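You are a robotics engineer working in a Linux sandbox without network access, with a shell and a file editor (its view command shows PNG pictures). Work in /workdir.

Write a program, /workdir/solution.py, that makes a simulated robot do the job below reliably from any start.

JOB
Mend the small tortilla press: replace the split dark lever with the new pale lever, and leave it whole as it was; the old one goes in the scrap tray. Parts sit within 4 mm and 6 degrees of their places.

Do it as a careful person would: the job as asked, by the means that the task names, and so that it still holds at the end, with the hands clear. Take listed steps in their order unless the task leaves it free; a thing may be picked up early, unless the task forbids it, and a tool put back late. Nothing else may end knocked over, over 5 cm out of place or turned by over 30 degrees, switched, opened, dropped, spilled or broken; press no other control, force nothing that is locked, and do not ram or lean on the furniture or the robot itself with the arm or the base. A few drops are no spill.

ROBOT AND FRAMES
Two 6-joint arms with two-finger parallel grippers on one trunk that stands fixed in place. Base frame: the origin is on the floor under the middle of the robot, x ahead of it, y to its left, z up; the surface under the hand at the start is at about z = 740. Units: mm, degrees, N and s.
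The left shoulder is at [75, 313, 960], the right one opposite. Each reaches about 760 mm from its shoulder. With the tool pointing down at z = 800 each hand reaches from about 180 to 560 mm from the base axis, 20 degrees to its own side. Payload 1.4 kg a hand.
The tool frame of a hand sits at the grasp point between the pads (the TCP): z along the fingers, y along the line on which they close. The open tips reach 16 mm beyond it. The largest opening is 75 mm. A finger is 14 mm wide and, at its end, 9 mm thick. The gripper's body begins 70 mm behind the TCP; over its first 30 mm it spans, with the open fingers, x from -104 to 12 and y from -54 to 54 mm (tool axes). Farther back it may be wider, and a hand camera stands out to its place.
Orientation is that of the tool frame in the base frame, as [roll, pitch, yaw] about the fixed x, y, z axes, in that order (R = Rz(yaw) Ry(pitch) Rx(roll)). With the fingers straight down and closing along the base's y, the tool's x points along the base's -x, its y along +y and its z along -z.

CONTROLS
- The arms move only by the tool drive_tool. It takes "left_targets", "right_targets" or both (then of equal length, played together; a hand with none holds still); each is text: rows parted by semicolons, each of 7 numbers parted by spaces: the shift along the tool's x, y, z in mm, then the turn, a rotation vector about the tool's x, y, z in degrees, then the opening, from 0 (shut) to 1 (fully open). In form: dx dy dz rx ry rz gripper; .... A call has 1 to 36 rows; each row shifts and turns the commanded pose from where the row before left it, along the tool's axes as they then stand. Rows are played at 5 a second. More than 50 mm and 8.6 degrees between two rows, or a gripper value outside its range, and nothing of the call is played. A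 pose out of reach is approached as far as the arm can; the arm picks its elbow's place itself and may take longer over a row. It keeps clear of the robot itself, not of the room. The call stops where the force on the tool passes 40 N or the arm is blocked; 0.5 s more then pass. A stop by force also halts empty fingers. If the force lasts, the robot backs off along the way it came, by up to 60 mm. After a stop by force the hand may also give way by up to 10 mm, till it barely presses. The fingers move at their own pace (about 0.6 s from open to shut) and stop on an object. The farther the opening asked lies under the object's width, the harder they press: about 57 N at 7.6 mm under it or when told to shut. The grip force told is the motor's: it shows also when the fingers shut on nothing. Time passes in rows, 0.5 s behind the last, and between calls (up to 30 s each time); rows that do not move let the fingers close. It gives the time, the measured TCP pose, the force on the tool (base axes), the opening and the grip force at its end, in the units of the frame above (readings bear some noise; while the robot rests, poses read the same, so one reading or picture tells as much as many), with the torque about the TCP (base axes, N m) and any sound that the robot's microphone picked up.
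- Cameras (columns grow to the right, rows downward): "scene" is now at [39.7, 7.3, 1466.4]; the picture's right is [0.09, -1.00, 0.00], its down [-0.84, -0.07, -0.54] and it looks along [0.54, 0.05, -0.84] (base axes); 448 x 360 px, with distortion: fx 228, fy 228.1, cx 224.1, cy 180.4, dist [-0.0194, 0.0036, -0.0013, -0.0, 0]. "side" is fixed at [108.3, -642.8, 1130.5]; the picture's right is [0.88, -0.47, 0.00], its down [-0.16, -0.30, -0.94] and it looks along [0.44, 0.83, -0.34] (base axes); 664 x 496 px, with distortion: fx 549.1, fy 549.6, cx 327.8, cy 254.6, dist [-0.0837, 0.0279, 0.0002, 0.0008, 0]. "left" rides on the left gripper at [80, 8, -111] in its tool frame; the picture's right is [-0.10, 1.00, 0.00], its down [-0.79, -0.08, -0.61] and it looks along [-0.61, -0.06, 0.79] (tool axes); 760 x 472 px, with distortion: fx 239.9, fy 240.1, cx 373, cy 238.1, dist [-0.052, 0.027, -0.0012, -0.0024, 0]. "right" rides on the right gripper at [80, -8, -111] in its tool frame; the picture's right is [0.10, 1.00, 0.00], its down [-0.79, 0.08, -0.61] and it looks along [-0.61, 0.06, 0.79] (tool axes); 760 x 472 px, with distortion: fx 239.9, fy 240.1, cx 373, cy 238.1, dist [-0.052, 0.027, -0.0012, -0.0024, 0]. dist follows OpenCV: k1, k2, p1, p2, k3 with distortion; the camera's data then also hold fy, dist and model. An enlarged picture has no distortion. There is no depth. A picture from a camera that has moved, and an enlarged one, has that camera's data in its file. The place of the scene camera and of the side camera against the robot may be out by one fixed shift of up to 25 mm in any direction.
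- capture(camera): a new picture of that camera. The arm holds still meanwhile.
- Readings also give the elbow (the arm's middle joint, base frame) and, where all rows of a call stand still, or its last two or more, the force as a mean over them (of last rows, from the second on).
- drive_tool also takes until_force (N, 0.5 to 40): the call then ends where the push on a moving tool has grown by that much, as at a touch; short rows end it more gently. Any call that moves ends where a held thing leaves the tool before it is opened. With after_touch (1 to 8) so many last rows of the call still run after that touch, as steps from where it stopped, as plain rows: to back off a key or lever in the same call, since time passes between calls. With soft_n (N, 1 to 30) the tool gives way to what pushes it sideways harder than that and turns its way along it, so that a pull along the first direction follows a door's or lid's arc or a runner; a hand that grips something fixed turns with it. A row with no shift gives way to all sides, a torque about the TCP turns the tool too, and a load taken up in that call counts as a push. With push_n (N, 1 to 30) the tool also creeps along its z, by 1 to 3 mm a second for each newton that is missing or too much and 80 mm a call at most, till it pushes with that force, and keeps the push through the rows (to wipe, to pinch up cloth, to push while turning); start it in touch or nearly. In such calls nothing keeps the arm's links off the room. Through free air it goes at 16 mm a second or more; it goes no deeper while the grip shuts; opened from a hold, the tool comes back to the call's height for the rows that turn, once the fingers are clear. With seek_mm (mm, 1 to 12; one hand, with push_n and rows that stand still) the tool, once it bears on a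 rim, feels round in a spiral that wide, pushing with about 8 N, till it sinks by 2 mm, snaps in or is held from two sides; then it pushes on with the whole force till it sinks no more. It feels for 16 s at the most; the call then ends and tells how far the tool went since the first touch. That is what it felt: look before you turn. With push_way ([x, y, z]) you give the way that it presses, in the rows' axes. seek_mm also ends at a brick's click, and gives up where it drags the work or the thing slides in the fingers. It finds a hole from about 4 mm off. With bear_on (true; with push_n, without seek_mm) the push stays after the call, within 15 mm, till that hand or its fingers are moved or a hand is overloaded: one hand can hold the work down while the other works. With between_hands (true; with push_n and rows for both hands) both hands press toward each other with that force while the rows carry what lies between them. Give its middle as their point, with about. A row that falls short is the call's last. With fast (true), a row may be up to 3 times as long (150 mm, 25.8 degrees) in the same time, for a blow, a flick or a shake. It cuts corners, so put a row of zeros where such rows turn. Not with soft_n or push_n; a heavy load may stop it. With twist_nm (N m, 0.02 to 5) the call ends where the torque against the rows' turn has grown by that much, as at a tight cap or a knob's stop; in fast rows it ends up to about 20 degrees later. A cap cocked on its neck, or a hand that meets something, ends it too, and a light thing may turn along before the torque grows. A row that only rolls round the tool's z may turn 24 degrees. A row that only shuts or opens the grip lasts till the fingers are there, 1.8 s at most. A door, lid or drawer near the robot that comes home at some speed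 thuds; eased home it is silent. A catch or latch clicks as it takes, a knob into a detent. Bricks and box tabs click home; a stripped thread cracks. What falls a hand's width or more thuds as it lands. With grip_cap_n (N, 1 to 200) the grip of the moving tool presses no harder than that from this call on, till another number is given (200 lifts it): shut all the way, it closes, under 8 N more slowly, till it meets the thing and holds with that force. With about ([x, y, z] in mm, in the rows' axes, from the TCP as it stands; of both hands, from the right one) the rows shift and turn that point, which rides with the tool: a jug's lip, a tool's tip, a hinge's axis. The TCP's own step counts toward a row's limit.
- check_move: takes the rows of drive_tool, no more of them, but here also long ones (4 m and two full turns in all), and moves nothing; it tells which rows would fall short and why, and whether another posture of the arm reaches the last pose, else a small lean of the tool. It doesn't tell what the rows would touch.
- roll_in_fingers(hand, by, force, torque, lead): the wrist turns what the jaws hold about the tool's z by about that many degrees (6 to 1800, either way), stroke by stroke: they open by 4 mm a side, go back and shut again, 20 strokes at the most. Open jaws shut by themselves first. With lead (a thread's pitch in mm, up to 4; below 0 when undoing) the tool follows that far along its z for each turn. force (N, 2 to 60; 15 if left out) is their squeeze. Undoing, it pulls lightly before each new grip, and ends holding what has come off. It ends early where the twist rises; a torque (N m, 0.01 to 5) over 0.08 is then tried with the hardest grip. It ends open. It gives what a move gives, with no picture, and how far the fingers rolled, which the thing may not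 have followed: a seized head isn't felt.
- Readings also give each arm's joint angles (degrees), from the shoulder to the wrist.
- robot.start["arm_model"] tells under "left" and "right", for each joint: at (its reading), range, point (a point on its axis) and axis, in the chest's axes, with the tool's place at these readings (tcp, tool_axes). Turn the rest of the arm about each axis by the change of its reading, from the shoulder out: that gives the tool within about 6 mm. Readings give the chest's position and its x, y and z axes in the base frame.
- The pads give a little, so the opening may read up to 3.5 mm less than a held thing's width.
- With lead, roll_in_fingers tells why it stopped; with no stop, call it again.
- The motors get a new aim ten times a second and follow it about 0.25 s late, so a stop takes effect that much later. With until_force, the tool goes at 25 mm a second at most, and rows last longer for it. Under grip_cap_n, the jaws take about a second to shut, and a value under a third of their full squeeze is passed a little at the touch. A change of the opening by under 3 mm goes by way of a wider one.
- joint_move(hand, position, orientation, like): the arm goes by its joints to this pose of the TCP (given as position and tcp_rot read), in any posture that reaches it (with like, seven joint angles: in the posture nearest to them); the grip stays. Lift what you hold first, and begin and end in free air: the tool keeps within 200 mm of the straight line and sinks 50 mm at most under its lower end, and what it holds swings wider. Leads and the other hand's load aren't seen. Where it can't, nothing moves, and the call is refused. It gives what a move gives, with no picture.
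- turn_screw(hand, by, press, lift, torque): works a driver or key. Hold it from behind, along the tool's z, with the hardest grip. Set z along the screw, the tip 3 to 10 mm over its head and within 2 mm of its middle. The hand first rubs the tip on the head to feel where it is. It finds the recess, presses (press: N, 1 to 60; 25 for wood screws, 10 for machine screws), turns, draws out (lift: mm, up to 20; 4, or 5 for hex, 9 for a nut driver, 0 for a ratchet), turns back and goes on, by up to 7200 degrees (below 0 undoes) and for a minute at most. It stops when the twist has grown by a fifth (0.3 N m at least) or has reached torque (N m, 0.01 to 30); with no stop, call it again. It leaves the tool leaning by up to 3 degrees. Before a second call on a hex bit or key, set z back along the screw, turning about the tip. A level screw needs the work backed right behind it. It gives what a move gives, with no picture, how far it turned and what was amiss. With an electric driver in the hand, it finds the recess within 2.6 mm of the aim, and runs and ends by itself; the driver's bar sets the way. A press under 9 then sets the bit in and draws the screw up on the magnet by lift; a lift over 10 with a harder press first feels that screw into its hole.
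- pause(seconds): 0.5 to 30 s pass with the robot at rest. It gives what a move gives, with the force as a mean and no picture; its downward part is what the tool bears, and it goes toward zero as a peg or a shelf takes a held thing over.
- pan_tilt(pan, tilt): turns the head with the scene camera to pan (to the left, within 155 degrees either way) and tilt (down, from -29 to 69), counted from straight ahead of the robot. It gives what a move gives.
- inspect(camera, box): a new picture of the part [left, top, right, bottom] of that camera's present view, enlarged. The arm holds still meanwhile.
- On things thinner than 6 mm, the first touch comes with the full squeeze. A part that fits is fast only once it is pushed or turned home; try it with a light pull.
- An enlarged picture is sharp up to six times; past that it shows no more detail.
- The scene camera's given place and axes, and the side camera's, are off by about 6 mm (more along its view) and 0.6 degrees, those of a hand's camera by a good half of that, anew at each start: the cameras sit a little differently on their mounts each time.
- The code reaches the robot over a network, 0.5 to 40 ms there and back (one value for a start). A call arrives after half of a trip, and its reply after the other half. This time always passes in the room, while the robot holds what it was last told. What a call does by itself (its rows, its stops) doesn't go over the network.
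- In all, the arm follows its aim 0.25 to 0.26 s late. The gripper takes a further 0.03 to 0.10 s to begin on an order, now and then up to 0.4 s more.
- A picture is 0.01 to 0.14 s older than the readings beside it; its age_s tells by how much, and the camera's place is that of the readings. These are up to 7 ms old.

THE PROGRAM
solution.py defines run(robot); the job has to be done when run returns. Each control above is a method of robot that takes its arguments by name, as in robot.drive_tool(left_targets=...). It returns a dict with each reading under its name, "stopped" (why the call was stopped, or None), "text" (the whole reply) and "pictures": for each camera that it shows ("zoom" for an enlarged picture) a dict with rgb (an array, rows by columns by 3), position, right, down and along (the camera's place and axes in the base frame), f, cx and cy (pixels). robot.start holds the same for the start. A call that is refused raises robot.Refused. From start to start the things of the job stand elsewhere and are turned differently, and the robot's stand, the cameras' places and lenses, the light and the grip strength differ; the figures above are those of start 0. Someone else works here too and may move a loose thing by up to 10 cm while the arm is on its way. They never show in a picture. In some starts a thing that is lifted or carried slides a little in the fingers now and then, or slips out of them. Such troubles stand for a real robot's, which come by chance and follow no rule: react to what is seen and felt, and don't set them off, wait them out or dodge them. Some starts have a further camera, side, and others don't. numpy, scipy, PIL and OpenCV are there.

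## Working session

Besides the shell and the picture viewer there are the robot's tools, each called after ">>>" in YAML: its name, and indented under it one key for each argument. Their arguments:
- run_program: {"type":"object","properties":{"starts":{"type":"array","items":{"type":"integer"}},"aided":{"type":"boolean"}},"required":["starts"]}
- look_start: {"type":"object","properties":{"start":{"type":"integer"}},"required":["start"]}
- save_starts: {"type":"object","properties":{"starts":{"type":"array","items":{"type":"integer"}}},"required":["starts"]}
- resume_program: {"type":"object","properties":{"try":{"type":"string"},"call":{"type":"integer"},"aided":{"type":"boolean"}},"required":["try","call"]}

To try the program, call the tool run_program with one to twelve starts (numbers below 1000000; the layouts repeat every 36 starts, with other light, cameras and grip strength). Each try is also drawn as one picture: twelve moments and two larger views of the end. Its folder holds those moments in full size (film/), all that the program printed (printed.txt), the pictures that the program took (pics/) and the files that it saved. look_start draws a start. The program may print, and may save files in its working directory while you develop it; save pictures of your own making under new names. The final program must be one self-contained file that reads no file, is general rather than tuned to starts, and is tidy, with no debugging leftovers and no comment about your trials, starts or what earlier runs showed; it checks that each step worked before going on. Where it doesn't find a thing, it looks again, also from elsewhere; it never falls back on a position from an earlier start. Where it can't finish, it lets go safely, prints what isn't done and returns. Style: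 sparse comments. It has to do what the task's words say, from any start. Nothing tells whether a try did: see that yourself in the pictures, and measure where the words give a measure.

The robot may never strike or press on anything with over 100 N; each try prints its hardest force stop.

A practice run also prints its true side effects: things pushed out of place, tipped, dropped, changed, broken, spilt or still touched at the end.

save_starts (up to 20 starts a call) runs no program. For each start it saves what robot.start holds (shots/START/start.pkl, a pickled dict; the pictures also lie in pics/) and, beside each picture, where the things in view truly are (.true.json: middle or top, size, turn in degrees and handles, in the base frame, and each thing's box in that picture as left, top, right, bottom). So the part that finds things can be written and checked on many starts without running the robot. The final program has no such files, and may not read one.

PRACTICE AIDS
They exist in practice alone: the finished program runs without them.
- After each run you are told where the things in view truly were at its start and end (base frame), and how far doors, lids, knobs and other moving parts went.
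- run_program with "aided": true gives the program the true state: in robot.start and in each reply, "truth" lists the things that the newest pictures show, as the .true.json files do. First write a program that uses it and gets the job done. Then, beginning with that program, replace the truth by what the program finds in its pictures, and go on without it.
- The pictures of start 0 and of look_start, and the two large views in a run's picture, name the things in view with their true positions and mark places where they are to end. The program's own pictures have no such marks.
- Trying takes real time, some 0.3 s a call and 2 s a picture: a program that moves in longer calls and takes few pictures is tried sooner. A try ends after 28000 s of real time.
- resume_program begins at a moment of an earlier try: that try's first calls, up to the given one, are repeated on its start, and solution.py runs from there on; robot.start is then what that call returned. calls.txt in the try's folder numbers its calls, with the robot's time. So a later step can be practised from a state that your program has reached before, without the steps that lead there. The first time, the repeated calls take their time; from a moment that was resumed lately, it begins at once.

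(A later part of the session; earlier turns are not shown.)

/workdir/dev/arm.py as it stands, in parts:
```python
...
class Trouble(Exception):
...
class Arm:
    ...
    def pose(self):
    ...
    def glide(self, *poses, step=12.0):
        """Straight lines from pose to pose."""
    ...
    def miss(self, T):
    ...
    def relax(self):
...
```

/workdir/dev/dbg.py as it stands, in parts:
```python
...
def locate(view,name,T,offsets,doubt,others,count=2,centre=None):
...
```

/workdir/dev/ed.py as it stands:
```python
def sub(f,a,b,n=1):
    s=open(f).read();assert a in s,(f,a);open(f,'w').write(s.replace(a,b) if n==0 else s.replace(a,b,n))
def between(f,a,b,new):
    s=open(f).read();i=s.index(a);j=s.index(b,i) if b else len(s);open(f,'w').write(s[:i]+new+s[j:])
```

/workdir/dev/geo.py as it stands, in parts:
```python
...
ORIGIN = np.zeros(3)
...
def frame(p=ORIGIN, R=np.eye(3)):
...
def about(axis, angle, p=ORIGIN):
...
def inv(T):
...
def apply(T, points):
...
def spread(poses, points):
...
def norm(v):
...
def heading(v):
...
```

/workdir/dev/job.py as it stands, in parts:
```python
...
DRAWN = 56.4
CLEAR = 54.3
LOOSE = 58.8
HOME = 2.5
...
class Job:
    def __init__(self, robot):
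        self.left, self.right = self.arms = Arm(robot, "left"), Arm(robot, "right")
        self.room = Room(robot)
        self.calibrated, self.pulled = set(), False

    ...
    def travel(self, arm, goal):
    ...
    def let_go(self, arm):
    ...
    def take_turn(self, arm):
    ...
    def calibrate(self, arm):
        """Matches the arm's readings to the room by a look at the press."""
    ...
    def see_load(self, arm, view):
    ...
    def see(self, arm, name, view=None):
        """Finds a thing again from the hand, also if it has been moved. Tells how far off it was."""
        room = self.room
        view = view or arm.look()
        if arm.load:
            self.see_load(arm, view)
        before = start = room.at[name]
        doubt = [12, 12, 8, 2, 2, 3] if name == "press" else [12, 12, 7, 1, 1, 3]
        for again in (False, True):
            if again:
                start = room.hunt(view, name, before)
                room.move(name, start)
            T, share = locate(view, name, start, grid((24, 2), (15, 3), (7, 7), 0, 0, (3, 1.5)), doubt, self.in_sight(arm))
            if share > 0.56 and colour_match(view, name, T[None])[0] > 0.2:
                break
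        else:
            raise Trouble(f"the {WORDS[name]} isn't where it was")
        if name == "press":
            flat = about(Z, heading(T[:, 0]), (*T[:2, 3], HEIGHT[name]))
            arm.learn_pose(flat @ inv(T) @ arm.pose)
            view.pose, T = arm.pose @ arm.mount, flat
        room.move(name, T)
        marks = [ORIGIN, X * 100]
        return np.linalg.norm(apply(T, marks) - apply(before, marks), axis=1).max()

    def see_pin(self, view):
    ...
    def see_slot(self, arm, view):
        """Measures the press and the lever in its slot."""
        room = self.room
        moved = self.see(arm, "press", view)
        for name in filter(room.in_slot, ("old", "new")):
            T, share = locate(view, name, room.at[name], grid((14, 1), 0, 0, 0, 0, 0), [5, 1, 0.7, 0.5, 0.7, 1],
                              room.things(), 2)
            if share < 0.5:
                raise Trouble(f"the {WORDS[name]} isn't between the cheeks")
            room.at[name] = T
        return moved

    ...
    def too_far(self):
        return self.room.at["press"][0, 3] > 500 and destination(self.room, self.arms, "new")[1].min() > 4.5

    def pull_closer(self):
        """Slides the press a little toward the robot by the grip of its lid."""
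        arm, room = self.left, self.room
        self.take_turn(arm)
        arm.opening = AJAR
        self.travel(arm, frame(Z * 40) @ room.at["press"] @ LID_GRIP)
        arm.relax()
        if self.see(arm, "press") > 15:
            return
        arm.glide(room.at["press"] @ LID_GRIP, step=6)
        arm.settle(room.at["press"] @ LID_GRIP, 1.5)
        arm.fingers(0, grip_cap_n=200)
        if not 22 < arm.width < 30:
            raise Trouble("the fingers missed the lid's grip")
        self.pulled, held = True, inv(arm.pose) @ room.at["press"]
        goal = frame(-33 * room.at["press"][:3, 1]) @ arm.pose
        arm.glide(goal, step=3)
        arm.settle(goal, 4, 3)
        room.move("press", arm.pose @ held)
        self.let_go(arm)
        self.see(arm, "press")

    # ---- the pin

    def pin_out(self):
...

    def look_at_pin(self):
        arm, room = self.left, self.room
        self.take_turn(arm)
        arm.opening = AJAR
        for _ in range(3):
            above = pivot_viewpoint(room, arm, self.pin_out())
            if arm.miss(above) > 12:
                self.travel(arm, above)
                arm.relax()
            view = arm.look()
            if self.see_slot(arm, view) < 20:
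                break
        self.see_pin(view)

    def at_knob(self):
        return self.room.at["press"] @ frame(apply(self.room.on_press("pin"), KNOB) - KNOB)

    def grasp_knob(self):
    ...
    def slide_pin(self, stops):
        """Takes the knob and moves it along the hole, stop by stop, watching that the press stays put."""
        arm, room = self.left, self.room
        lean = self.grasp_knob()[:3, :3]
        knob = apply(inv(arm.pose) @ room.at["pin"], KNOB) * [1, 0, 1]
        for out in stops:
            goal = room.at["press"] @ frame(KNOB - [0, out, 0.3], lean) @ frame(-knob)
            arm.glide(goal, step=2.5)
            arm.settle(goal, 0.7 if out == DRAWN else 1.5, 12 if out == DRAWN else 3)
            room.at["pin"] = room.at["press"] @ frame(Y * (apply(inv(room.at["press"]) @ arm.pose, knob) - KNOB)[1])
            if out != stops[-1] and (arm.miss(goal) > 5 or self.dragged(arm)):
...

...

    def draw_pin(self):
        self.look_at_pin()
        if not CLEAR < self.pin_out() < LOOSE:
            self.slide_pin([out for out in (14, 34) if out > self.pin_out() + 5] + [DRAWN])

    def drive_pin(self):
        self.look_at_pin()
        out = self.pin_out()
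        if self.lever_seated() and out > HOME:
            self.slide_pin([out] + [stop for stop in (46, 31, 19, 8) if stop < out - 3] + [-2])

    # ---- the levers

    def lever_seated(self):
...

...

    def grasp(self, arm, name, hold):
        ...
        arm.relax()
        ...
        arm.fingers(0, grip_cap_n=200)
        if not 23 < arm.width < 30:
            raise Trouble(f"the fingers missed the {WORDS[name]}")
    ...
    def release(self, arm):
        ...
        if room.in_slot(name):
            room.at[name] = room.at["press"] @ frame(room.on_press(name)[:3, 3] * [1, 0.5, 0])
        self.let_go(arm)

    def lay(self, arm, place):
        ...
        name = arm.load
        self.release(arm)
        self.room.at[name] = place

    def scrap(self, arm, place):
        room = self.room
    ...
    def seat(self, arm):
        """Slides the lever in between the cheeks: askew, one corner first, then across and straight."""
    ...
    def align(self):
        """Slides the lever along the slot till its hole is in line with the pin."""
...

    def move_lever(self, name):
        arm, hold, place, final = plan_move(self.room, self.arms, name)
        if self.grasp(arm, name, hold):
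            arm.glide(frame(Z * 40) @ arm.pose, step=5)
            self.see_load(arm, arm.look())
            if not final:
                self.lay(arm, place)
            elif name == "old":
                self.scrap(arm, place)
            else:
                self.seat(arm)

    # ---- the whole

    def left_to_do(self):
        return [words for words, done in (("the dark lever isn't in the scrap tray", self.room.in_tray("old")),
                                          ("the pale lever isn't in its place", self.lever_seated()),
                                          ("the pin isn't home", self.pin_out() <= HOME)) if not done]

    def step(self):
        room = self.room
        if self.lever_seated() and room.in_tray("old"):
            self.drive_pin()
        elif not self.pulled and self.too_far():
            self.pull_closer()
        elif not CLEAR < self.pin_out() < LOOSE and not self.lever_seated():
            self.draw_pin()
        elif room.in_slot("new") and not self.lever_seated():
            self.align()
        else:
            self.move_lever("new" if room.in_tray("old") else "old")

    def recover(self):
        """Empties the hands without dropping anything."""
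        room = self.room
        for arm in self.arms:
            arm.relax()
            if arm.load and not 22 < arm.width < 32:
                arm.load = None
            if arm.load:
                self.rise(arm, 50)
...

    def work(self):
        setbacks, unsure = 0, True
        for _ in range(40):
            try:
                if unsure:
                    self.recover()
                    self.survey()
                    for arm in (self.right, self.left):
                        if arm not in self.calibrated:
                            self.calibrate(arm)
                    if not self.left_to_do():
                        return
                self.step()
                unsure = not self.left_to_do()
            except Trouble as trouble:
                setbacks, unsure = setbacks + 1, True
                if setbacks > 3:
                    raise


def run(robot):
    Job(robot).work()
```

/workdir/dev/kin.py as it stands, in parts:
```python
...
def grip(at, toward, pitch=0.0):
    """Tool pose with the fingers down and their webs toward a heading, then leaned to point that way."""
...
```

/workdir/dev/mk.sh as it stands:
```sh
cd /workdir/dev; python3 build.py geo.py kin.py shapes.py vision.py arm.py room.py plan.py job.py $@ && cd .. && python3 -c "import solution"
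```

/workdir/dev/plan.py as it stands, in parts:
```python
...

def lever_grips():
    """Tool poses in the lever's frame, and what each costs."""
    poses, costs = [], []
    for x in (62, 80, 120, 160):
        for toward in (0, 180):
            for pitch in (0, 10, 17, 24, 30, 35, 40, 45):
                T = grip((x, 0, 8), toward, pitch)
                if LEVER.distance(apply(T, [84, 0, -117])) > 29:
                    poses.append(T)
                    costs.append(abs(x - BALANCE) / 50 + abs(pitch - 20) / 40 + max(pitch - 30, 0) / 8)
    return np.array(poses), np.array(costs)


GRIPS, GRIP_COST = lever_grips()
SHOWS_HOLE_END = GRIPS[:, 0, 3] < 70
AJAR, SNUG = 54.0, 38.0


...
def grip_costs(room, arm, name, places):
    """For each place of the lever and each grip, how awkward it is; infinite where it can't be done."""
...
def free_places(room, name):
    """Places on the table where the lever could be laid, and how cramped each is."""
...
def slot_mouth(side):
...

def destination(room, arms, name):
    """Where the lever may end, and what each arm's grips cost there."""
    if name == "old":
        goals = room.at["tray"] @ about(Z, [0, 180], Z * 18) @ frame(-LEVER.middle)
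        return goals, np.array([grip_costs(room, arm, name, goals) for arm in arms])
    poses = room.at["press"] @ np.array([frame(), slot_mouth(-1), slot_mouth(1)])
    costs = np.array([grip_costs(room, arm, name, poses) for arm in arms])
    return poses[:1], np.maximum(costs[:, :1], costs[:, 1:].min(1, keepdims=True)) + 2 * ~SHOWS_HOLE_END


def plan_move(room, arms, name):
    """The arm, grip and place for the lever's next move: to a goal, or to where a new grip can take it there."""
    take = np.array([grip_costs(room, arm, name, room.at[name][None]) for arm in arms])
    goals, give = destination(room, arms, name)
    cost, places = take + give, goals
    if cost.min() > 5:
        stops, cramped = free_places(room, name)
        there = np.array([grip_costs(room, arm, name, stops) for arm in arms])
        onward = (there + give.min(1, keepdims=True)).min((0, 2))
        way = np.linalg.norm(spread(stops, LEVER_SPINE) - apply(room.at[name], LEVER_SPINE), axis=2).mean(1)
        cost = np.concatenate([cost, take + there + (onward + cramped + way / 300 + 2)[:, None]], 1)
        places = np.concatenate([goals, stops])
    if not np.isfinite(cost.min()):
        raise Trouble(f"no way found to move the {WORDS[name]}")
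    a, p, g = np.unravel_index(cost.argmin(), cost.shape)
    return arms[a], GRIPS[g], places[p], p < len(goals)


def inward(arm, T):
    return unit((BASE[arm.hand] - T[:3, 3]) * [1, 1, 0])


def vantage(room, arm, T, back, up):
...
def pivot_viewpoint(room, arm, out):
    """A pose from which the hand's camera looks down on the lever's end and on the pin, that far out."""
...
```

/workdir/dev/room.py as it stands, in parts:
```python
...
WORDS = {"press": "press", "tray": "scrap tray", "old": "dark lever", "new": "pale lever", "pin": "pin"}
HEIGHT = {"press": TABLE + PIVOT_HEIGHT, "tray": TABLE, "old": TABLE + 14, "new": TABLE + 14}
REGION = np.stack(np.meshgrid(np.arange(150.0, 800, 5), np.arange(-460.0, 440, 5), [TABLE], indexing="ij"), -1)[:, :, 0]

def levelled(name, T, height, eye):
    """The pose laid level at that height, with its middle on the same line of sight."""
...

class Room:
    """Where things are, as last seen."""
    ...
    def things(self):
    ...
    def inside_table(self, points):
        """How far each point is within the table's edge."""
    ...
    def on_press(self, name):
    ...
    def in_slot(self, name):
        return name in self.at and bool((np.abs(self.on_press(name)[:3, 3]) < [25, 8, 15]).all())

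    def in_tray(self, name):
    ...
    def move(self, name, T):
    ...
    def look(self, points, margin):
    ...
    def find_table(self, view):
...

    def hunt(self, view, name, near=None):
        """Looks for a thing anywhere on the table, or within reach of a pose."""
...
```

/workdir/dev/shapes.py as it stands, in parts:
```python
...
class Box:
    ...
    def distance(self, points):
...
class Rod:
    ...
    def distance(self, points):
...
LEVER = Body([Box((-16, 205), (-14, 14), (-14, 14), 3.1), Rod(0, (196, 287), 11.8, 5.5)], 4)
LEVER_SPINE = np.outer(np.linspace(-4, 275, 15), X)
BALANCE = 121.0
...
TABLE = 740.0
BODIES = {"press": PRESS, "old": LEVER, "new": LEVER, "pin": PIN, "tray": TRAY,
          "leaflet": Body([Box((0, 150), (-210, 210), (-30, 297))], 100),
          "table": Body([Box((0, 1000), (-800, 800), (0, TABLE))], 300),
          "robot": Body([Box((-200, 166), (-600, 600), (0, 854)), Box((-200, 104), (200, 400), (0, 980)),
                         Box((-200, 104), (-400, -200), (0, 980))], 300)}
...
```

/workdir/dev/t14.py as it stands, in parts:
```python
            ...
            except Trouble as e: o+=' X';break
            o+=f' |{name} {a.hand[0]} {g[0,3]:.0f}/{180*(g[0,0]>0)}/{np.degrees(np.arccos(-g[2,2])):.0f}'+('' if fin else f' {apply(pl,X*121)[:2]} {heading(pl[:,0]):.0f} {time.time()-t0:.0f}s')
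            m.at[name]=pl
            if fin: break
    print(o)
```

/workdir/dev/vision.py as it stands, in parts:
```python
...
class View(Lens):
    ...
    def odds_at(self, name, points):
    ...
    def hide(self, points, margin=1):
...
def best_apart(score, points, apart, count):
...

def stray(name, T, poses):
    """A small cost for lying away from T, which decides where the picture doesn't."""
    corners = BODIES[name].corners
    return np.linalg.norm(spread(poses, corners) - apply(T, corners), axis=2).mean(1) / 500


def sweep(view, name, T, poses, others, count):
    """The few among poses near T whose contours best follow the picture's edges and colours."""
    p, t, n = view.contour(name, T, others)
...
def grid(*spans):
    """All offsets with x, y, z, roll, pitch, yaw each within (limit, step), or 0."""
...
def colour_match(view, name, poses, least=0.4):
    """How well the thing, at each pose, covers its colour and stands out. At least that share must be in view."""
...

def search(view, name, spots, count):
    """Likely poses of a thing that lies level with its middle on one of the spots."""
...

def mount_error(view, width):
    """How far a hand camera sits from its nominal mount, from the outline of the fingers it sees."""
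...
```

View /tmp/m.png

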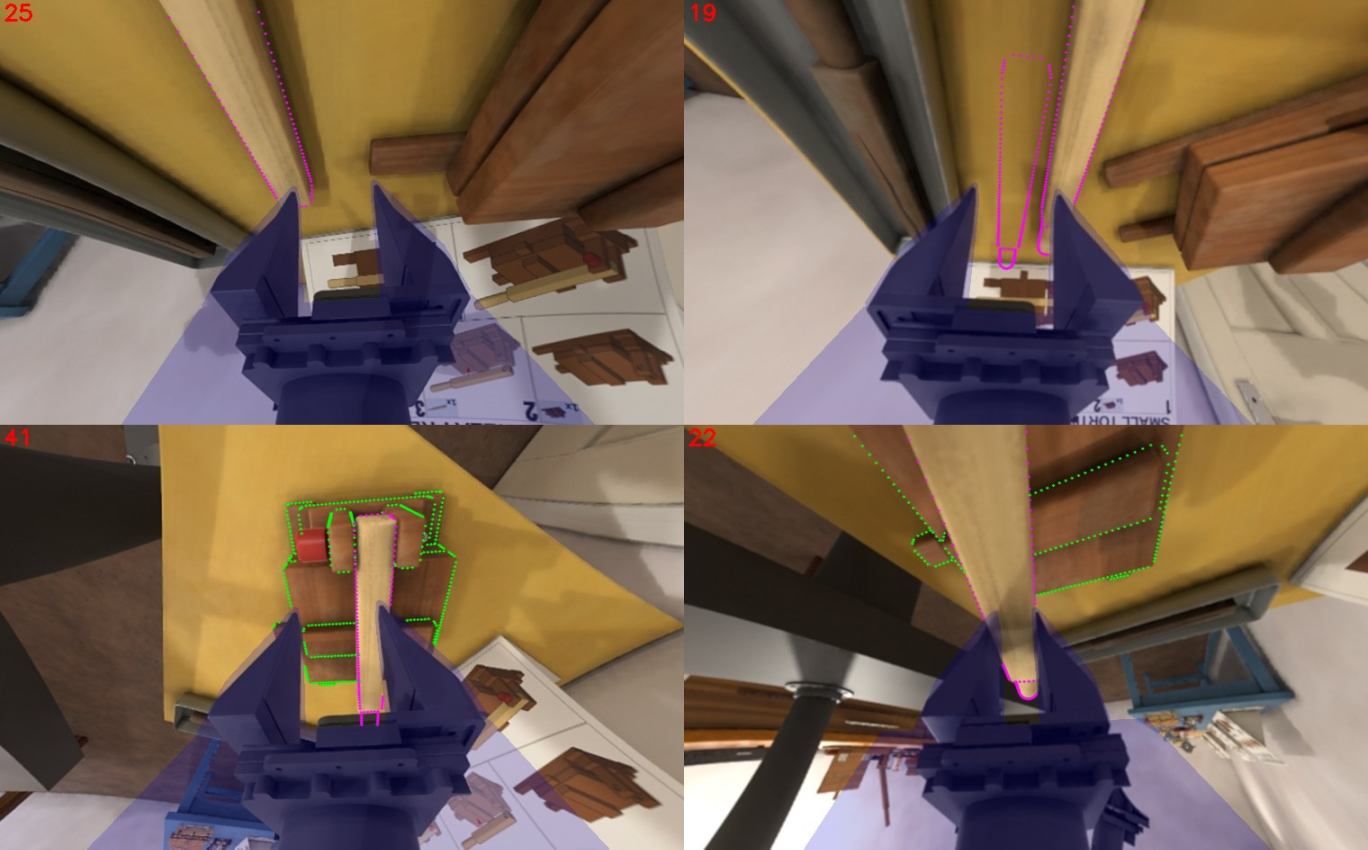

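```bash
cd /workdir/dev && python3 - <<'E'
from ed import *
# vision
between('vision.py','def stray(','def sweep(','''def stray(name, T, poses):
    """A small cost for lying away from T, which decides where the picture doesn't."""
    corners = BODIES[name].corners
    way = np.linalg.norm(spread(poses, corners) - apply(T, corners), axis=2).mean(1)
    return np.minimum(way / 120, 0.04) + way / 700


''')
between('vision.py','def search(','def mount_error(','''def search(view, name, spots, rest, count):
    """Likely poses of a thing whose middle is on one of the spots."""
    body = BODIES[name]
    likely = view.odds_at(name, spots[:, None] + np.array([ORIGIN, X, -X, Y, -Y]) * np.ptp(body.corners[:, 1]) / 4).mean(1)
    spots = spots[np.argsort(-likely)[:int(np.clip((likely > 0.33).sum(), 1, 900))]]
    poses = (about(Z, np.arange(0, 360, 6.0), spots[:, None]) @ frame(-body.middle)).reshape(-1, 4, 4)
    parts = [rest(name, part) for part in np.array_split(poses, 10)]
    poses, score = np.concatenate(parts), np.concatenate([colour_match(view, name, part, 0.7) for part in parts])
    return poses[best_apart(score, spread(poses, body.corners), 25, count)]


''')
# room
between('room.py','def levelled(','class Room','''UNDERSIDE = np.array([[[x, y, 0] for y in (-7, 7)] for x in np.arange(-9.0, 282, 5)])


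def levelled(name, T, height, eye):
    """The pose laid level with its middle at that height on the same line of sight."""
    middle = BODIES[name].middle
    ray = apply(T, middle) - eye
    return about(Z, heading(T[:, 0]), eye + ray * (height - eye[2]) / ray[2]) @ frame(-middle)


''')
between('room.py','    def hunt(',None,'''    def rest(self, name, poses):
        """Lets a lever down from level poses till it bears on the table, the press or the tray."""
        if BODIES[name] is not LEVER:
            return poses
        points = spread(poses, UNDERSIDE.reshape(-1, 3))
        floor = np.full(points.shape[:2], TABLE)
        for support in ("press", "tray"):
            x, y, _ = apply(inv(self.at[support]), points).transpose(2, 0, 1)
            for box in BODIES[support].shapes:
                over = (x > box.lo[0] - 1) & (x < box.hi[0] + 1) & (y > box.lo[1] - 1) & (y < box.hi[1] + 1)
                floor = np.maximum(floor, over * (box.hi[2] + self.at[support][2, 3]))
        floor, dips = floor.reshape(len(poses), -1, 2).max(2), np.arange(-30, 31, 1.5)
        heights = np.array([(floor + slope * (UNDERSIDE[:, 0, 0] - BALANCE)).max(1) for slope in np.tan(np.radians(dips))])
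        lift = heights.min(0) + 14 - poses[:, 2, 3]
        return poses @ about(Y, dips[heights.argmin(0)], X * BALANCE + np.outer(lift, Z)) @ frame(-X * BALANCE)

    def fit(self, view, name, guess):
        """A thing's pose near a guess, and the shares of its contour and its colour that agree with the picture."""
        middle = BODIES[name].middle
        others = {"old": guess, "pin": guess} if name == "press" else {"press": self.at["press"]}
        T, share = locate(view, name, guess, grid((24, 3), (9, 3), 0, 0, 0, (4, 2)), [15, 15, 10, 0.5, 0.5, 4], others, 1)
        height = apply(guess, middle)[2] if BODIES[name] is LEVER else HEIGHT[name] + middle[2]
        rested = self.rest(name, levelled(name, T, height, view.pose[:3, 3])[None])[0]
        afloat = max(abs(apply(rested, middle)[2] - height) - 6, 0)
        return rested, share - afloat / 100, colour_match(view, name, T[None], 0.7)[0]

    def hunt(self, view, name, near=None):
        """Looks for a thing anywhere on the table, or within reach of a pose. A lever may also lie on things."""
        middle = BODIES[name].middle
        spots = REGION[::2, ::2].reshape(-1, 3) + Z * (HEIGHT[name] + middle[2] - TABLE)
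        spots = spots[self.inside_table(spots) > 0]
        if near is not None:
            spots = spots[np.linalg.norm(spots - apply(near, middle), axis=1) < 150]
        guesses, fits = [self.at[name]] if name in self.at else [], []
        for up in (0, 40, 78) if BODIES[name] is LEVER else (0,):
            guesses += list(search(view, name, spots + Z * up, self.rest, 6))
            fits += [self.fit(view, name, guess) for guess in guesses[len(fits):]]
            T, share, match = max(fits, key=lambda fit: fit[1] + fit[2])
            if share + match > 1.2 and T[2, 3] < HEIGHT[name] + 10:
                break
        if share < 0.4 or match < 0.35:
            raise Trouble(f"the {WORDS[name]} isn't to be seen")
        return T

    def survey(self):
        view = self.look(REGION[[0, 0, -1, -1], [0, -1, 0, -1]] + X * 10, 0)
        if self.top is None:
            self.find_table(view)
        view.hide([[x, y, TABLE] for x in (0, self.top[:, 0].min()) for y in (-700, 700)])
        self.move("press", self.hunt(view, "press"))
        if "pin" not in self.at:
            self.at["pin"] = self.at["old"] = self.at["press"]
        self.at["tray"] = self.hunt(view, "tray")
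        for name in ("old", "new"):
            if not self.in_slot(name):
                self.at[name] = self.hunt(view, name)
''')
sub('room.py','''        return name in self.at and bool((np.abs(self.on_press(name)[:3, 3]) < [25, 8, 15]).all())''','''        return name in self.at and bool((np.abs(self.on_press(name)[:3, 3]) < [25, 8, 12]).all())''')
sub('room.py','''[ -180''','''[ -180''') if 0 else 0
# plan
between('plan.py','def lever_grips','AJAR, SNUG','''def lever_grips():
    """Tool poses in the lever's frame, and what each costs."""
    poses, costs = [], []
    for x in (5, 62, 80, 120, 160, 190, 262):
        for toward in (0, 180):
            for pitch in (0, 10, 17, 24, 30, 35, 40, 45) if 60 < x < 170 else (0, 15, 30):
                T = grip((x, 0, 8), toward, pitch)
                if LEVER.distance(apply(T, [84, 0, -117])) > 29:
                    poses.append(T)
                    costs.append(abs(x - BALANCE) / 50 + abs(pitch - 20) / 40 + max(pitch - 30, 0) / 8)
    return np.array(poses), np.array(costs)


GRIPS, GRIP_COST = lever_grips()
ONLY_DRAGS = np.abs(GRIPS[:, 0, 3] - BALANCE) > 60
SHOWS_HOLE_END = GRIPS[:, 0, 3] < 70
''')
between('plan.py','def destination(','def inward(','''def destination(room, arms, name):
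    """Where the lever may end, and what each arm's grips cost there."""
    if name == "old":
        goals = room.at["tray"] @ about(Z, [0, 180], Z * 18) @ frame(-LEVER.middle)
        costs = np.array([grip_costs(room, arm, name, goals) for arm in arms])
    else:
        goals = room.at["press"][None]
        costs = np.array([grip_costs(room, arm, name, goals @ [frame(), slot_mouth(-1), slot_mouth(1)]) for arm in arms])
        costs = np.maximum(costs[:, :1], costs[:, 1:].min(1, keepdims=True)) + 7 * ~SHOWS_HOLE_END
    return goals, np.where(ONLY_DRAGS, np.inf, costs)


def plan_move(room, arms, name):
    """The arm, grip and place for the lever's next move: to a goal, or to where a new grip can take it on."""
    take = np.array([grip_costs(room, arm, name, room.at[name][None]) for arm in arms])
    goals, give = destination(room, arms, name)
    cost, places = take + give, goals
    if cost.min() > 5:
        stops, cramped = free_places(room, name)
        there = np.array([grip_costs(room, arm, name, stops) for arm in arms])
        onward = np.minimum(there + give.min(1, keepdims=True), there + give.min() + 12 + 9 * ONLY_DRAGS).min((0, 2))
        way = np.linalg.norm(spread(stops, LEVER_SPINE) - apply(room.at[name], LEVER_SPINE), axis=2).mean(1)
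        drag = np.where(ONLY_DRAGS, np.where(way[:, None] < 70, 3, np.inf), 0)
        cost = np.concatenate([cost, take + there + drag + (onward + cramped + way / 300 + 2)[:, None]], 1)
        places = np.concatenate([goals, stops])
    if not np.isfinite(cost.min()):
        raise Trouble(f"no way found to move the {WORDS[name]}")
    a, p, g = np.unravel_index(cost.argmin(), cost.shape)
    return arms[a], GRIPS[g], places[p], "goal" if p < len(goals) else "drag" if ONLY_DRAGS[g] else "relay"


''')
# job
sub('job.py','''        self.calibrated, self.pulled = set(), False''','''        self.calibrated, self.pulled, self.checked = set(), False, False''')
sub('job.py','destination(self.room, self.arms, "new")[1].min() > 4.5','destination(self.room, self.arms, "new")[1].min() > 3.5')
sub('job.py','''        doubt = [12, 12, 8, 2, 2, 3] if name == "press" else [12, 12, 7, 1, 1, 3]
        for again in (False, True):
            if again:
                start = room.hunt(view, name, before)
                room.move(name, start)
''','''        for again in (False, True):
            if again:
                start = room.hunt(view, name, before)
                room.move(name, start)
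            tilt = 2 if name == "press" else 6 if start[2, 3] > HEIGHT[name] + 12 else 1
            doubt = [12, 12, 8, tilt, tilt, 3]
''')
between('job.py','''            T, share = locate(view, name, room.at[name], grid((14, 1)''','        return moved','''            T, share = locate(view, name, room.at[name], grid((14, 1), 0, 0, 0, 0, 0), [5, 1.5, 1, 0.5, 1, 1.5],
                              room.things(), 2)
            if share < 0.5:
                del room.at[name]
                raise Trouble(f"the {WORDS[name]} isn't between the cheeks")
            room.at[name] = T
''')
between('job.py','    def look_at_pin','    def at_knob','''    def check_pivot(self):
        """Measures from above how far the pin is out and where the lever lies between the cheeks."""
        arm, room = self.left, self.room
        self.take_turn(arm)
        arm.opening = AJAR
        for _ in range(3):
            above = pivot_viewpoint(room, arm, self.pin_out())
            if arm.miss(above) > 12:
                self.travel(arm, above)
                arm.relax()
            view = arm.look()
            if self.see_slot(arm, view) < 20:
                break
        self.see_pin(view)
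        self.checked = True

''')
sub('job.py','''        lean = self.grasp_knob()[:3, :3]
''','''        self.checked = False
        hold = self.grasp_knob()
        lean = (inv(room.on_press("pin")) @ hold)[:3, :3]
''')
sub('job.py','''        self.let_go(arm)
        self.look_at_pin()

    def dragged''','''        self.let_go(arm)

    def dragged''')
between('job.py','    def draw_pin','    # ---- the levers','''    def draw_pin(self):
        self.slide_pin([out for out in (14, 34) if out > self.pin_out() + 5] + [DRAWN])

    def drive_pin(self):
        """Pushes the pin into the lever and, with a fresh grip on the knob, home."""
        out = self.pin_out()
        self.slide_pin([out] + [stop for stop in ((46, 30) if out > 40 else (19, 8, -2)) if stop < out - 3])

''')
sub('job.py','if not 23 < arm.width < 30:','if not 21 < arm.width < 30:')
sub('job.py','''    def scrap(self''','''    def drag(self, arm, place):
        goal = frame(Z * 2) @ place @ inv(arm.hold)
        arm.glide(frame(Z * 3) @ arm.pose, goal, step=4)
        self.release(arm)

    def scrap(self''')
sub('job.py','''        self.release(arm)
        self.look_at_pin()
''','''        self.release(arm)
''')
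sub('job.py','''            self.release(arm)
        self.look_at_pin()
''','''            self.release(arm)
''')
sub('job.py','''            room.at[name] = room.at["press"] @ frame(room.on_press(name)[:3, 3] * [1, 0.5, 0])
''','''            room.at[name] = room.at["press"] @ frame(room.on_press(name)[:3, 3] * [1, 0.5, 0])
            self.checked = False
''')
between('job.py','    def move_lever','    def recover','''    def move_lever(self, name):
        arm, hold, place, kind = plan_move(self.room, self.arms, name)
        if not self.grasp(arm, name, hold):
            return
        if kind == "drag":
            return self.drag(arm, place)
        arm.glide(frame(Z * 40) @ arm.pose, step=5)
        self.see_load(arm, arm.look())
        if kind == "relay":
            self.lay(arm, place)
        elif name == "old":
            self.scrap(arm, place)
        else:
            self.seat(arm)

    # ---- the whole

    def left_to_do(self):
        if not self.checked:
            return ["the lever and the pin aren't seen to be in their places"]
        return [words for words, done in (("the dark lever isn't in the scrap tray", self.room.in_tray("old")),
                                          ("the pale lever isn't in its place", self.lever_seated()),
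                                          ("the pin isn't home", self.pin_out() <= HOME)) if not done]

    def step(self):
        room = self.room
        if not self.pulled and self.too_far():
            self.pull_closer()
        elif not self.checked:
            self.check_pivot()
        elif self.lever_seated() and room.in_tray("old"):
            self.drive_pin()
        elif not CLEAR < self.pin_out() < LOOSE and not self.lever_seated():
            self.draw_pin()
        elif room.in_slot("new") and not self.lever_seated():
            self.align()
        else:
            self.move_lever("new" if room.in_tray("old") else "old")

''')
between('job.py','    def work(',None,'''    def work(self):
        """Steps on till a fresh look shows the job done. After a setback it looks at everything anew."""
        setbacks, unsure = 0, True
        for _ in range(60):
            try:
                if unsure:
                    self.recover()
                    self.survey()
                    for arm in (self.right, self.left):
                        if arm not in self.calibrated:
                            self.calibrate(arm)
                    if not self.left_to_do():
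                        return
                self.step()
                unsure = not self.left_to_do()
            except Trouble as trouble:
                setbacks, unsure, self.checked = setbacks + 1, True, False
                if setbacks > 4:
                    raise


def run(robot):
    Job(robot).work()
''')
sub('dbg.py','look_at_pin','check_pivot drag')
E
grep -n "lever_seated(self" -A2 job.py; python3 t14.py | cut -c1-250
```

```text
255:    def lever_seated(self):
256-        return self.room.in_slot("new") and abs(self.room.on_press("new")[0, 3]) < 1.3
257-
0 5.2s press [ -6. -12.] new [ -6. -14.] tray [ -8. -13.] True leaf [268. 282.] -0 |old r 160/180/30 |new r 120/180/17
1 3.8s press [-11.   1.] new [-10.  -1.] tray [-11.  -0.] True leaf [239. 260.] 5 |old l 120/0/24 |new l 62/0/30
2 6.0s press [-15.  -7.] new [-12. -11.] tray [-14. -11.] True leaf [190. 298.] 1 |old r 120/180/24 |new r 120/0/0
3 4.5s press [-13.  11.] new [-15.  12.] tray [-13.  13.] True leaf [250. 325.] -3 |old l 160/180/30 |new l 62/0/10
4 6.1s press [ 12. -13.] new [ 14. -14.] tray [ 14. -14.] True leaf [272. 280.] -1 |old r 160/180/30 |new l 62/0/0
5 3.7s press [-3. 26.] new [-6. 22.] tray [-7. 23.] |old l 120/0/24 |new r 120/0/17
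7 4.0s press [ -6. -14.] new [ -3. -10.] tray [-2. -7.] True leaf [226. 182.] -4 |old r 120/180/24 |new r 120/0/30
8 4.6s press [-13.  -4.] new [-11.  -4.] tray [-22.  -0.] True leaf [203. 284.] -0 |old l 62/0/35 |new r 120/180/17
11 4.4s press [25. -1.] new [34. -7.] tray [ 26. -10.] True leaf [287. 242.] 4 |old l 120/0/17 |new r 120/0/17
13 6.1s press [-23.  -1.] new [-20.  -1.] tray [-20.   1.] True leaf [168. 295.] 0 |old l 120/0/24 |new r 120/180/17
19 4.5s press [-10.  10.] new [-13.   9.] tray [-11.   8.] True leaf [221. 248.] 1 |old r 120/180/24 |new r 120/180/30
20 3.7s press [-4. 17.] new [-4. 15.] tray [-5. 16.] True leaf [250. 310.] 3 |old r 160/180/30 |new l 120/0/17
24 4.8s press [11. 14.] new [10. 10.] tray [10.  8.] True leaf [223. 270.] -3 X X
30 4.1s press [ 3. 13.] new [ 2. 14.] tray [ 2. 14.] True leaf [237. 295.] -3 |old l 80/0/30 |new l 62/0/24
```

```bash
cd /workdir/dev && python3 - <<'E'
from ed import *
between('plan.py','        onward = np.minimum(there','        places = np.concatenate','''        onward = (there + give.min(1, keepdims=True)).min((0, 2))
        freed = np.minimum(onward, there[..., ~ONLY_DRAGS].min((0, 2)) + give.min() + 4)
        way = np.linalg.norm(spread(stops, LEVER_SPINE) - apply(room.at[name], LEVER_SPINE), axis=2).mean(1)
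        later = np.where(ONLY_DRAGS, np.where(way < 70, freed + 4, np.inf)[:, None], onward[:, None])
        cost = np.concatenate([cost, take + there + later + (cramped + way / 300 + 2)[:, None]], 1)
''')
sub('room.py','''        guesses, fits = [self.at[name]] if name in self.at else [], []
        for up in (0, 40, 78) if BODIES[name] is LEVER else (0,):''','''        lever = BODIES[name] is LEVER
        guesses, fits = [self.at[known] for known in [name] + ["press"] * lever if known in self.at], []
        for up in (0, 40, 78) if lever else (0,):''')
sub('t14.py',"('' if fin else f' {apply","('' if fin=='goal' else f' {fin} {apply")
sub('t14.py',"if fin: break","if fin=='goal': break")
E
python3 t14.py | sed 's/ press.*leaf[^|]*//' | cut -c1-250
```

```text
0 5.0s|old r 160/180/30 |new r 120/180/17 relay [405. -60.] 160 7s |new l 62/180/24
1 3.4s|old l 120/0/24 relay [315. 100.] -90 3s |old r 120/180/24 |new l 62/0/30
2 5.5s|old r 120/180/24 |new r 120/0/0 relay [390. -60.] 50 4s |new l 62/180/24
3 5.8s|old l 160/180/30 |new l 62/0/10
4 3.9s|old r 160/180/30 |new l 62/0/0
5 4.1s press [-3. 26.] new [-6. 22.] tray [-7. 23.] |old l 120/0/24 relay [ 360. -120.] -100 1s |old r 120/180/24 |new r 120/0/17 relay [ 450. -140.] -10 2s |new l 62/0/24
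7 4.2s|old r 120/180/24 |new r 120/0/30 relay [555. -80.] 90 4s |new r 62/180/10
8 4.5s|old l 62/0/35 |new r 120/180/17 relay [405.  40.] -40 6s |new l 62/0/24
11 5.2s|old l 120/0/17 relay [ 330. -120.] -80 2s |old r 120/180/24 |new r 120/0/17 relay [ 390. -200.] -20 6s |new l 62/0/24
13 5.8s|old l 120/0/24 relay [330.  60.] -80 3s |old r 120/180/24 |new r 120/180/17 relay [360. -40.] -70 7s |new l 62/0/24
19 4.2s|old r 120/180/24 |new r 120/180/30 relay [255.   0.] -90 5s |new l 62/0/24
20 5.3s|old r 160/180/30 |new l 120/0/17 relay [345.   0.] 30 8s |new l 62/180/17
24 4.8s
30 5.8s|old l 80/0/30 |new l 62/0/24
```

```bash
cd /workdir/dev && sh mk.sh dbg.py
```

```text
(no output)
```

>>> run_program:
  starts: [6,7,15,16,17,18,19,20,21,23]
  aided: true

```text
start 6: the program ran to its end; ended at 611 s after 326 calls; force stops 0; side effects: none; picture: runs/026_start6/film.png
truly, at the start (base frame, mm): small tortilla press middle [486.0, 176.0, 798.0], turned -93.0 degrees; new pale lever middle [534.0, -15.0, 754.0], turned -2.0 degrees; red-knobbed pivot pin middle [483.0, 297.0, 838.0], turned -93.0 degrees; split dark lever middle [485.0, 161.0, 838.0], turned -93.0 degrees; mend tray top [512.0, -150.0, 744.0], turned -90.0 degrees; small tortilla press lid middle [484.0, 185.0, 797.0], turned to -0.0 degrees (shut 0.0, open 105.0); scrap tray middle [512.0, -150.0, 757.0], turned -90.0 degrees
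truly, at the end (base frame, mm): small tortilla press middle [488.0, 176.0, 798.0], turned -94.0 degrees; new pale lever middle [489.0, 161.0, 838.0], turned -93.0 degrees; red-knobbed pivot pin middle [487.0, 297.0, 838.0], turned -94.0 degrees; split dark lever middle [517.0, -153.0, 758.0], turned -180.0 degrees; mend tray top [513.0, -153.0, 744.0], turned -90.0 degrees; small tortilla press lid middle [486.0, 185.0, 797.0], turned to -0.0 degrees (shut 0.0, open 105.0)
truly, parts that move: small tortilla press lid turns from 0 (shut) to 105 (open) degrees: -0 at the start, -0 to -0 on the way, -0 at the end
t280 grasp the pale lever isn't where it was
t537 slide_pin the pin sticks

start 7: the program ran to its end; ended at 424 s after 231 calls; force stops 0; side effects: none; picture: runs/026_start7/film.png
truly, at the start (base frame, mm): small tortilla press middle [397.0, 5.0, 798.0], turned -104.0 degrees; new pale lever middle [446.0, -202.0, 754.0], turned 4.0 degrees; red-knobbed pivot pin middle [418.0, 123.0, 838.0], turned -104.0 degrees; split dark lever middle [393.0, -10.0, 838.0], turned -104.0 degrees; mend tray top [412.0, -300.0, 744.0], turned -90.0 degrees; small tortilla press lid middle [397.0, 13.0, 797.0], turned to -0.0 degrees (shut 0.0, open 105.0); scrap tray middle [412.0, -300.0, 757.0], turned -90.0 degrees
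truly, at the end (base frame, mm): small tortilla press middle [397.0, 5.0, 798.0], turned -104.0 degrees; new pale lever middle [393.0, -10.0, 838.0], turned -105.0 degrees; red-knobbed pivot pin middle [419.0, 123.0, 838.0], turned -104.0 degrees; split dark lever middle [412.0, -297.0, 758.0], turned 179.0 degrees; mend tray top [412.0, -300.0, 744.0], turned -90.0 degrees; scrap tray middle [412.0, -300.0, 757.0], turned -90.0 degrees
truly, parts that move: small tortilla press lid turns from 0 (shut) to 105 (open) degrees: -0 at the start, -0 to -0 on the way, -0 at the end
t348 slide_pin the pin sticks

start 15: the program ran to its end; ended at 390 s after 224 calls; force stops 0; side effects: none; picture: runs/026_start15/film.png
truly, at the start (base frame, mm): small tortilla press middle [509.0, 170.0, 798.0], turned -112.0 degrees; new pale lever middle [498.0, -51.0, 754.0], turned 5.0 degrees; red-knobbed pivot pin middle [546.0, 285.0, 838.0], turned -112.0 degrees; split dark lever middle [504.0, 156.0, 838.0], turned -112.0 degrees; mend tray top [512.0, -200.0, 744.0], turned -90.0 degrees; small tortilla press lid middle [510.0, 179.0, 797.0], turned to -0.0 degrees (shut 0.0, open 105.0); scrap tray middle [512.0, -200.0, 757.0], turned -90.0 degrees
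truly, at the end (base frame, mm): small tortilla press middle [486.0, 178.0, 798.0], turned -113.0 degrees; new pale lever middle [480.0, 164.0, 838.0], turned -113.0 degrees; red-knobbed pivot pin middle [524.0, 292.0, 838.0], turned -112.0 degrees; split dark lever middle [506.0, -199.0, 758.0], turned -180.0 degrees; mend tray top [512.0, -200.0, 744.0], turned -90.0 degrees; small tortilla press lid middle [487.0, 187.0, 797.0], turned to -0.0 degrees (shut 0.0, open 105.0); scrap tray middle [512.0, -200.0, 757.0], turned -90.0 degrees
truly, parts that move: small tortilla press lid turns from 0 (shut) to 105 (open) degrees: -0 at the start, -0 to 1.1 on the way, -0 at the end

start 16: the program ran to its end; ended at 705 s after 415 calls; force stops 0; side effects: mend pin is still touched; picture: runs/026_start16/film.png
truly, at the start (base frame, mm): small tortilla press middle [416.0, 170.0, 798.0], turned -93.0 degrees; new pale lever middle [521.0, -22.0, 754.0], turned -179.0 degrees; red-knobbed pivot pin middle [414.0, 290.0, 838.0], turned -93.0 degrees; split dark lever middle [415.0, 154.0, 838.0], turned -93.0 degrees; mend tray top [462.0, -150.0, 744.0], turned -90.0 degrees; small tortilla press lid middle [414.0, 178.0, 797.0], turned to -0.0 degrees (shut 0.0, open 105.0); scrap tray middle [462.0, -150.0, 757.0], turned -90.0 degrees
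truly, at the end (base frame, mm): small tortilla press middle [416.0, 170.0, 798.0], turned -93.0 degrees; new pale lever middle [414.0, 155.0, 838.0], turned -94.0 degrees; red-knobbed pivot pin middle [394.0, 291.0, 838.0], turned -93.0 degrees; split dark lever middle [465.0, -150.0, 758.0], turned 180.0 degrees; mend tray top [462.0, -150.0, 744.0], turned -90.0 degrees; small tortilla press lid middle [414.0, 178.0, 797.0], turned to -0.0 degrees (shut 0.0, open 105.0); scrap tray middle [462.0, -150.0, 757.0], turned -90.0 degrees
truly, parts that move: small tortilla press lid turns from 0 (shut) to 105 (open) degrees: -0 at the start, -0 to -0 on the way, -0 at the end
t388 slide_pin the pin sticks
t557 slide_pin the pin sticks
t603 slide_pin the pin sticks
t654 slide_pin the pin sticks
t704 slide_pin the pin sticks
FAILED Trouble('the pin sticks') ['work:1431', 'step:1392', 'drive_pin:1238', 'slide_pin:1222']

start 17: the program ran to its end; ended at 380 s after 218 calls; force stops 0; side effects: none; picture: runs/026_start17/film.png
truly, at the start (base frame, mm): small tortilla press middle [472.0, 144.0, 798.0], turned -78.0 degrees; new pale lever middle [475.0, -76.0, 754.0], turned -8.0 degrees; red-knobbed pivot pin middle [439.0, 259.0, 838.0], turned -78.0 degrees; split dark lever middle [475.0, 128.0, 838.0], turned -78.0 degrees; mend tray top [512.0, -200.0, 744.0], turned -90.0 degrees; small tortilla press lid middle [468.0, 151.0, 797.0], turned to -0.0 degrees (shut 0.0, open 105.0); scrap tray middle [512.0, -200.0, 757.0], turned -90.0 degrees
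truly, at the end (base frame, mm): small tortilla press middle [472.0, 144.0, 798.0], turned -78.0 degrees; new pale lever middle [476.0, 128.0, 838.0], turned -79.0 degrees; red-knobbed pivot pin middle [439.0, 259.0, 838.0], turned -79.0 degrees; split dark lever middle [510.0, -209.0, 758.0], turned -179.0 degrees; mend tray top [512.0, -200.0, 744.0], turned -90.0 degrees; small tortilla press lid middle [468.0, 151.0, 797.0], turned to -0.0 degrees (shut 0.0, open 105.0); scrap tray middle [512.0, -200.0, 757.0], turned -90.0 degrees
truly, parts that move: small tortilla press lid turns from 0 (shut) to 105 (open) degrees: -0 at the start, -0 to -0 on the way, -0 at the end

start 18: the program ran to its end; ended at 457 s after 245 calls; force stops 0; side effects: none; picture: runs/026_start18/film.png
truly, at the start (base frame, mm): small tortilla press middle [533.0, 69.0, 798.0], turned -50.0 degrees; new pale lever middle [547.0, -141.0, 754.0], turned 6.0 degrees; red-knobbed pivot pin middle [449.0, 155.0, 838.0], turned -50.0 degrees; split dark lever middle [543.0, 57.0, 838.0], turned -50.0 degrees; mend tray top [512.0, -250.0, 744.0], turned -90.0 degrees; small tortilla press lid middle [526.0, 74.0, 797.0], turned to -0.0 degrees (shut 0.0, open 105.0); scrap tray middle [512.0, -250.0, 757.0], turned -90.0 degrees
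truly, at the end (base frame, mm): small tortilla press middle [533.0, 69.0, 798.0], turned -50.0 degrees; new pale lever middle [542.0, 57.0, 838.0], turned -50.0 degrees; red-knobbed pivot pin middle [449.0, 155.0, 838.0], turned -50.0 degrees; split dark lever middle [511.0, -252.0, 758.0], turned -179.0 degrees; mend tray top [512.0, -250.0, 744.0], turned -90.0 degrees; scrap tray middle [512.0, -250.0, 757.0], turned -90.0 degrees
truly, parts that move: small tortilla press lid turns from 0 (shut) to 105 (open) degrees: -0 at the start, -0 to -0 on the way, -0 at the end
t383 slide_pin the pin sticks

start 19: the program ran to its end; ended at 384 s after 213 calls; force stops 0; side effects: none; picture: runs/026_start19/film.png
truly, at the start (base frame, mm): small tortilla press middle [438.0, 68.0, 798.0], turned -84.0 degrees; new pale lever middle [252.0, -33.0, 754.0], turned -75.0 degrees; red-knobbed pivot pin middle [416.0, 187.0, 838.0], turned -84.0 degrees; split dark lever middle [439.0, 53.0, 838.0], turned -84.0 degrees; mend tray top [362.0, -300.0, 744.0], turned -90.0 degrees; small tortilla press lid middle [435.0, 76.0, 797.0], turned to -0.0 degrees (shut 0.0, open 105.0); scrap tray middle [362.0, -300.0, 757.0], turned -90.0 degrees; leaflet middle [672.0, 2.0, 873.0], turned -85.0 degrees
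truly, at the end (base frame, mm): small tortilla press middle [438.0, 68.0, 798.0], turned -84.0 degrees; new pale lever middle [440.0, 53.0, 838.0], turned -84.0 degrees; red-knobbed pivot pin middle [417.0, 187.0, 838.0], turned -84.0 degrees; split dark lever middle [355.0, -300.0, 758.0], turned -180.0 degrees; mend tray top [362.0, -300.0, 744.0], turned -90.0 degrees; scrap tray middle [362.0, -300.0, 757.0], turned -90.0 degrees
truly, parts that move: small tortilla press lid turns from 0 (shut) to 105 (open) degrees: -0 at the start, -0 to -0 on the way, -0 at the end
t310 slide_pin the pin sticks

start 20: the program ran to its end; ended at 753 s after 470 calls; force stops 0; side effects: none; picture: runs/026_start20/film.png
truly, at the start (base frame, mm): small tortilla press middle [371.0, 204.0, 798.0], turned -147.0 degrees; new pale lever middle [397.0, -59.0, 754.0], turned -9.0 degrees; red-knobbed pivot pin middle [467.0, 276.0, 838.0], turned -147.0 degrees; split dark lever middle [358.0, 195.0, 838.0], turned -147.0 degrees; mend tray top [362.0, -200.0, 744.0], turned -90.0 degrees; scrap tray middle [362.0, -200.0, 757.0], turned -90.0 degrees; small tortilla press lid middle [376.0, 210.0, 797.0], turned to -0.0 degrees (shut 0.0, open 105.0)
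truly, at the end (base frame, mm): small tortilla press middle [406.0, 231.0, 798.0], turned -148.0 degrees; new pale lever middle [393.0, 223.0, 838.0], turned -149.0 degrees; red-knobbed pivot pin middle [504.0, 301.0, 838.0], turned -148.0 degrees; split dark lever middle [356.0, -195.0, 758.0], turned 180.0 degrees; mend tray top [362.0, -199.0, 744.0], turned -90.0 degrees; small tortilla press lid middle [412.0, 237.0, 797.0], turned to -0.0 degrees (shut 0.0, open 105.0); scrap tray middle [362.0, -199.0, 757.0], turned -90.0 degrees
truly, parts that move: small tortilla press lid turns from 0 (shut) to 105 (open) degrees: -0 at the start, -0 to -0 on the way, -0 at the end; light switch rocker turns from -7 (shut) to 7 (open) degrees: 7 at the start, 7 to 7 on the way, 7 at the end
t416 hunt the pale lever isn't to be seen

start 21: the program ran to its end; ended at 361 s after 193 calls; force stops 0; side effects: none; picture: runs/026_start21/film.png
truly, at the start (base frame, mm): small tortilla press middle [501.0, 98.0, 798.0], turned -42.0 degrees; new pale lever middle [513.0, -103.0, 754.0], turned 0.0 degrees; red-knobbed pivot pin middle [406.0, 173.0, 838.0], turned -42.0 degrees; split dark lever middle [512.0, 88.0, 838.0], turned -42.0 degrees; mend tray top [462.0, -250.0, 744.0], turned -90.0 degrees; small tortilla press lid middle [493.0, 102.0, 797.0], turned to -0.0 degrees (shut 0.0, open 105.0); scrap tray middle [462.0, -250.0, 757.0], turned -90.0 degrees
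truly, at the end (base frame, mm): small tortilla press middle [501.0, 98.0, 798.0], turned -42.0 degrees; new pale lever middle [512.0, 88.0, 838.0], turned -43.0 degrees; red-knobbed pivot pin middle [406.0, 173.0, 838.0], turned -42.0 degrees; split dark lever middle [459.0, -255.0, 758.0], turned -179.0 degrees; mend tray top [462.0, -250.0, 744.0], turned -90.0 degrees; scrap tray middle [462.0, -250.0, 757.0], turned -90.0 degrees
truly, parts that move: small tortilla press lid turns from 0 (shut) to 105 (open) degrees: -0 at the start, -0 to -0 on the way, -0 at the end

start 23: the program ran to its end; ended at 315 s after 179 calls; force stops 0; side effects: none; picture: runs/026_start23/film.png
truly, at the start (base frame, mm): small tortilla press middle [525.0, 213.0, 798.0], turned -84.0 degrees; new pale lever middle [434.0, -43.0, 754.0], turned 0.0 degrees; red-knobbed pivot pin middle [504.0, 331.0, 838.0], turned -84.0 degrees; split dark lever middle [526.0, 197.0, 838.0], turned -84.0 degrees; mend tray top [462.0, -150.0, 744.0], turned -90.0 degrees; small tortilla press lid middle [522.0, 220.0, 797.0], turned to -0.0 degrees (shut 0.0, open 105.0); scrap tray middle [462.0, -150.0, 757.0], turned -90.0 degrees
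truly, at the end (base frame, mm): small tortilla press middle [499.0, 210.0, 798.0], turned -84.0 degrees; new pale lever middle [502.0, 195.0, 838.0], turned -84.0 degrees; red-knobbed pivot pin middle [478.0, 329.0, 838.0], turned -84.0 degrees; split dark lever middle [458.0, -150.0, 758.0], turned 0.0 degrees; mend tray top [462.0, -150.0, 744.0], turned -90.0 degrees; small tortilla press lid middle [496.0, 218.0, 797.0], turned to -0.0 degrees (shut 0.0, open 105.0)
truly, parts that move: small tortilla press lid turns from 0 (shut) to 105 (open) degrees: -0 at the start, -0 to 1 on the way, -0 at the end
```

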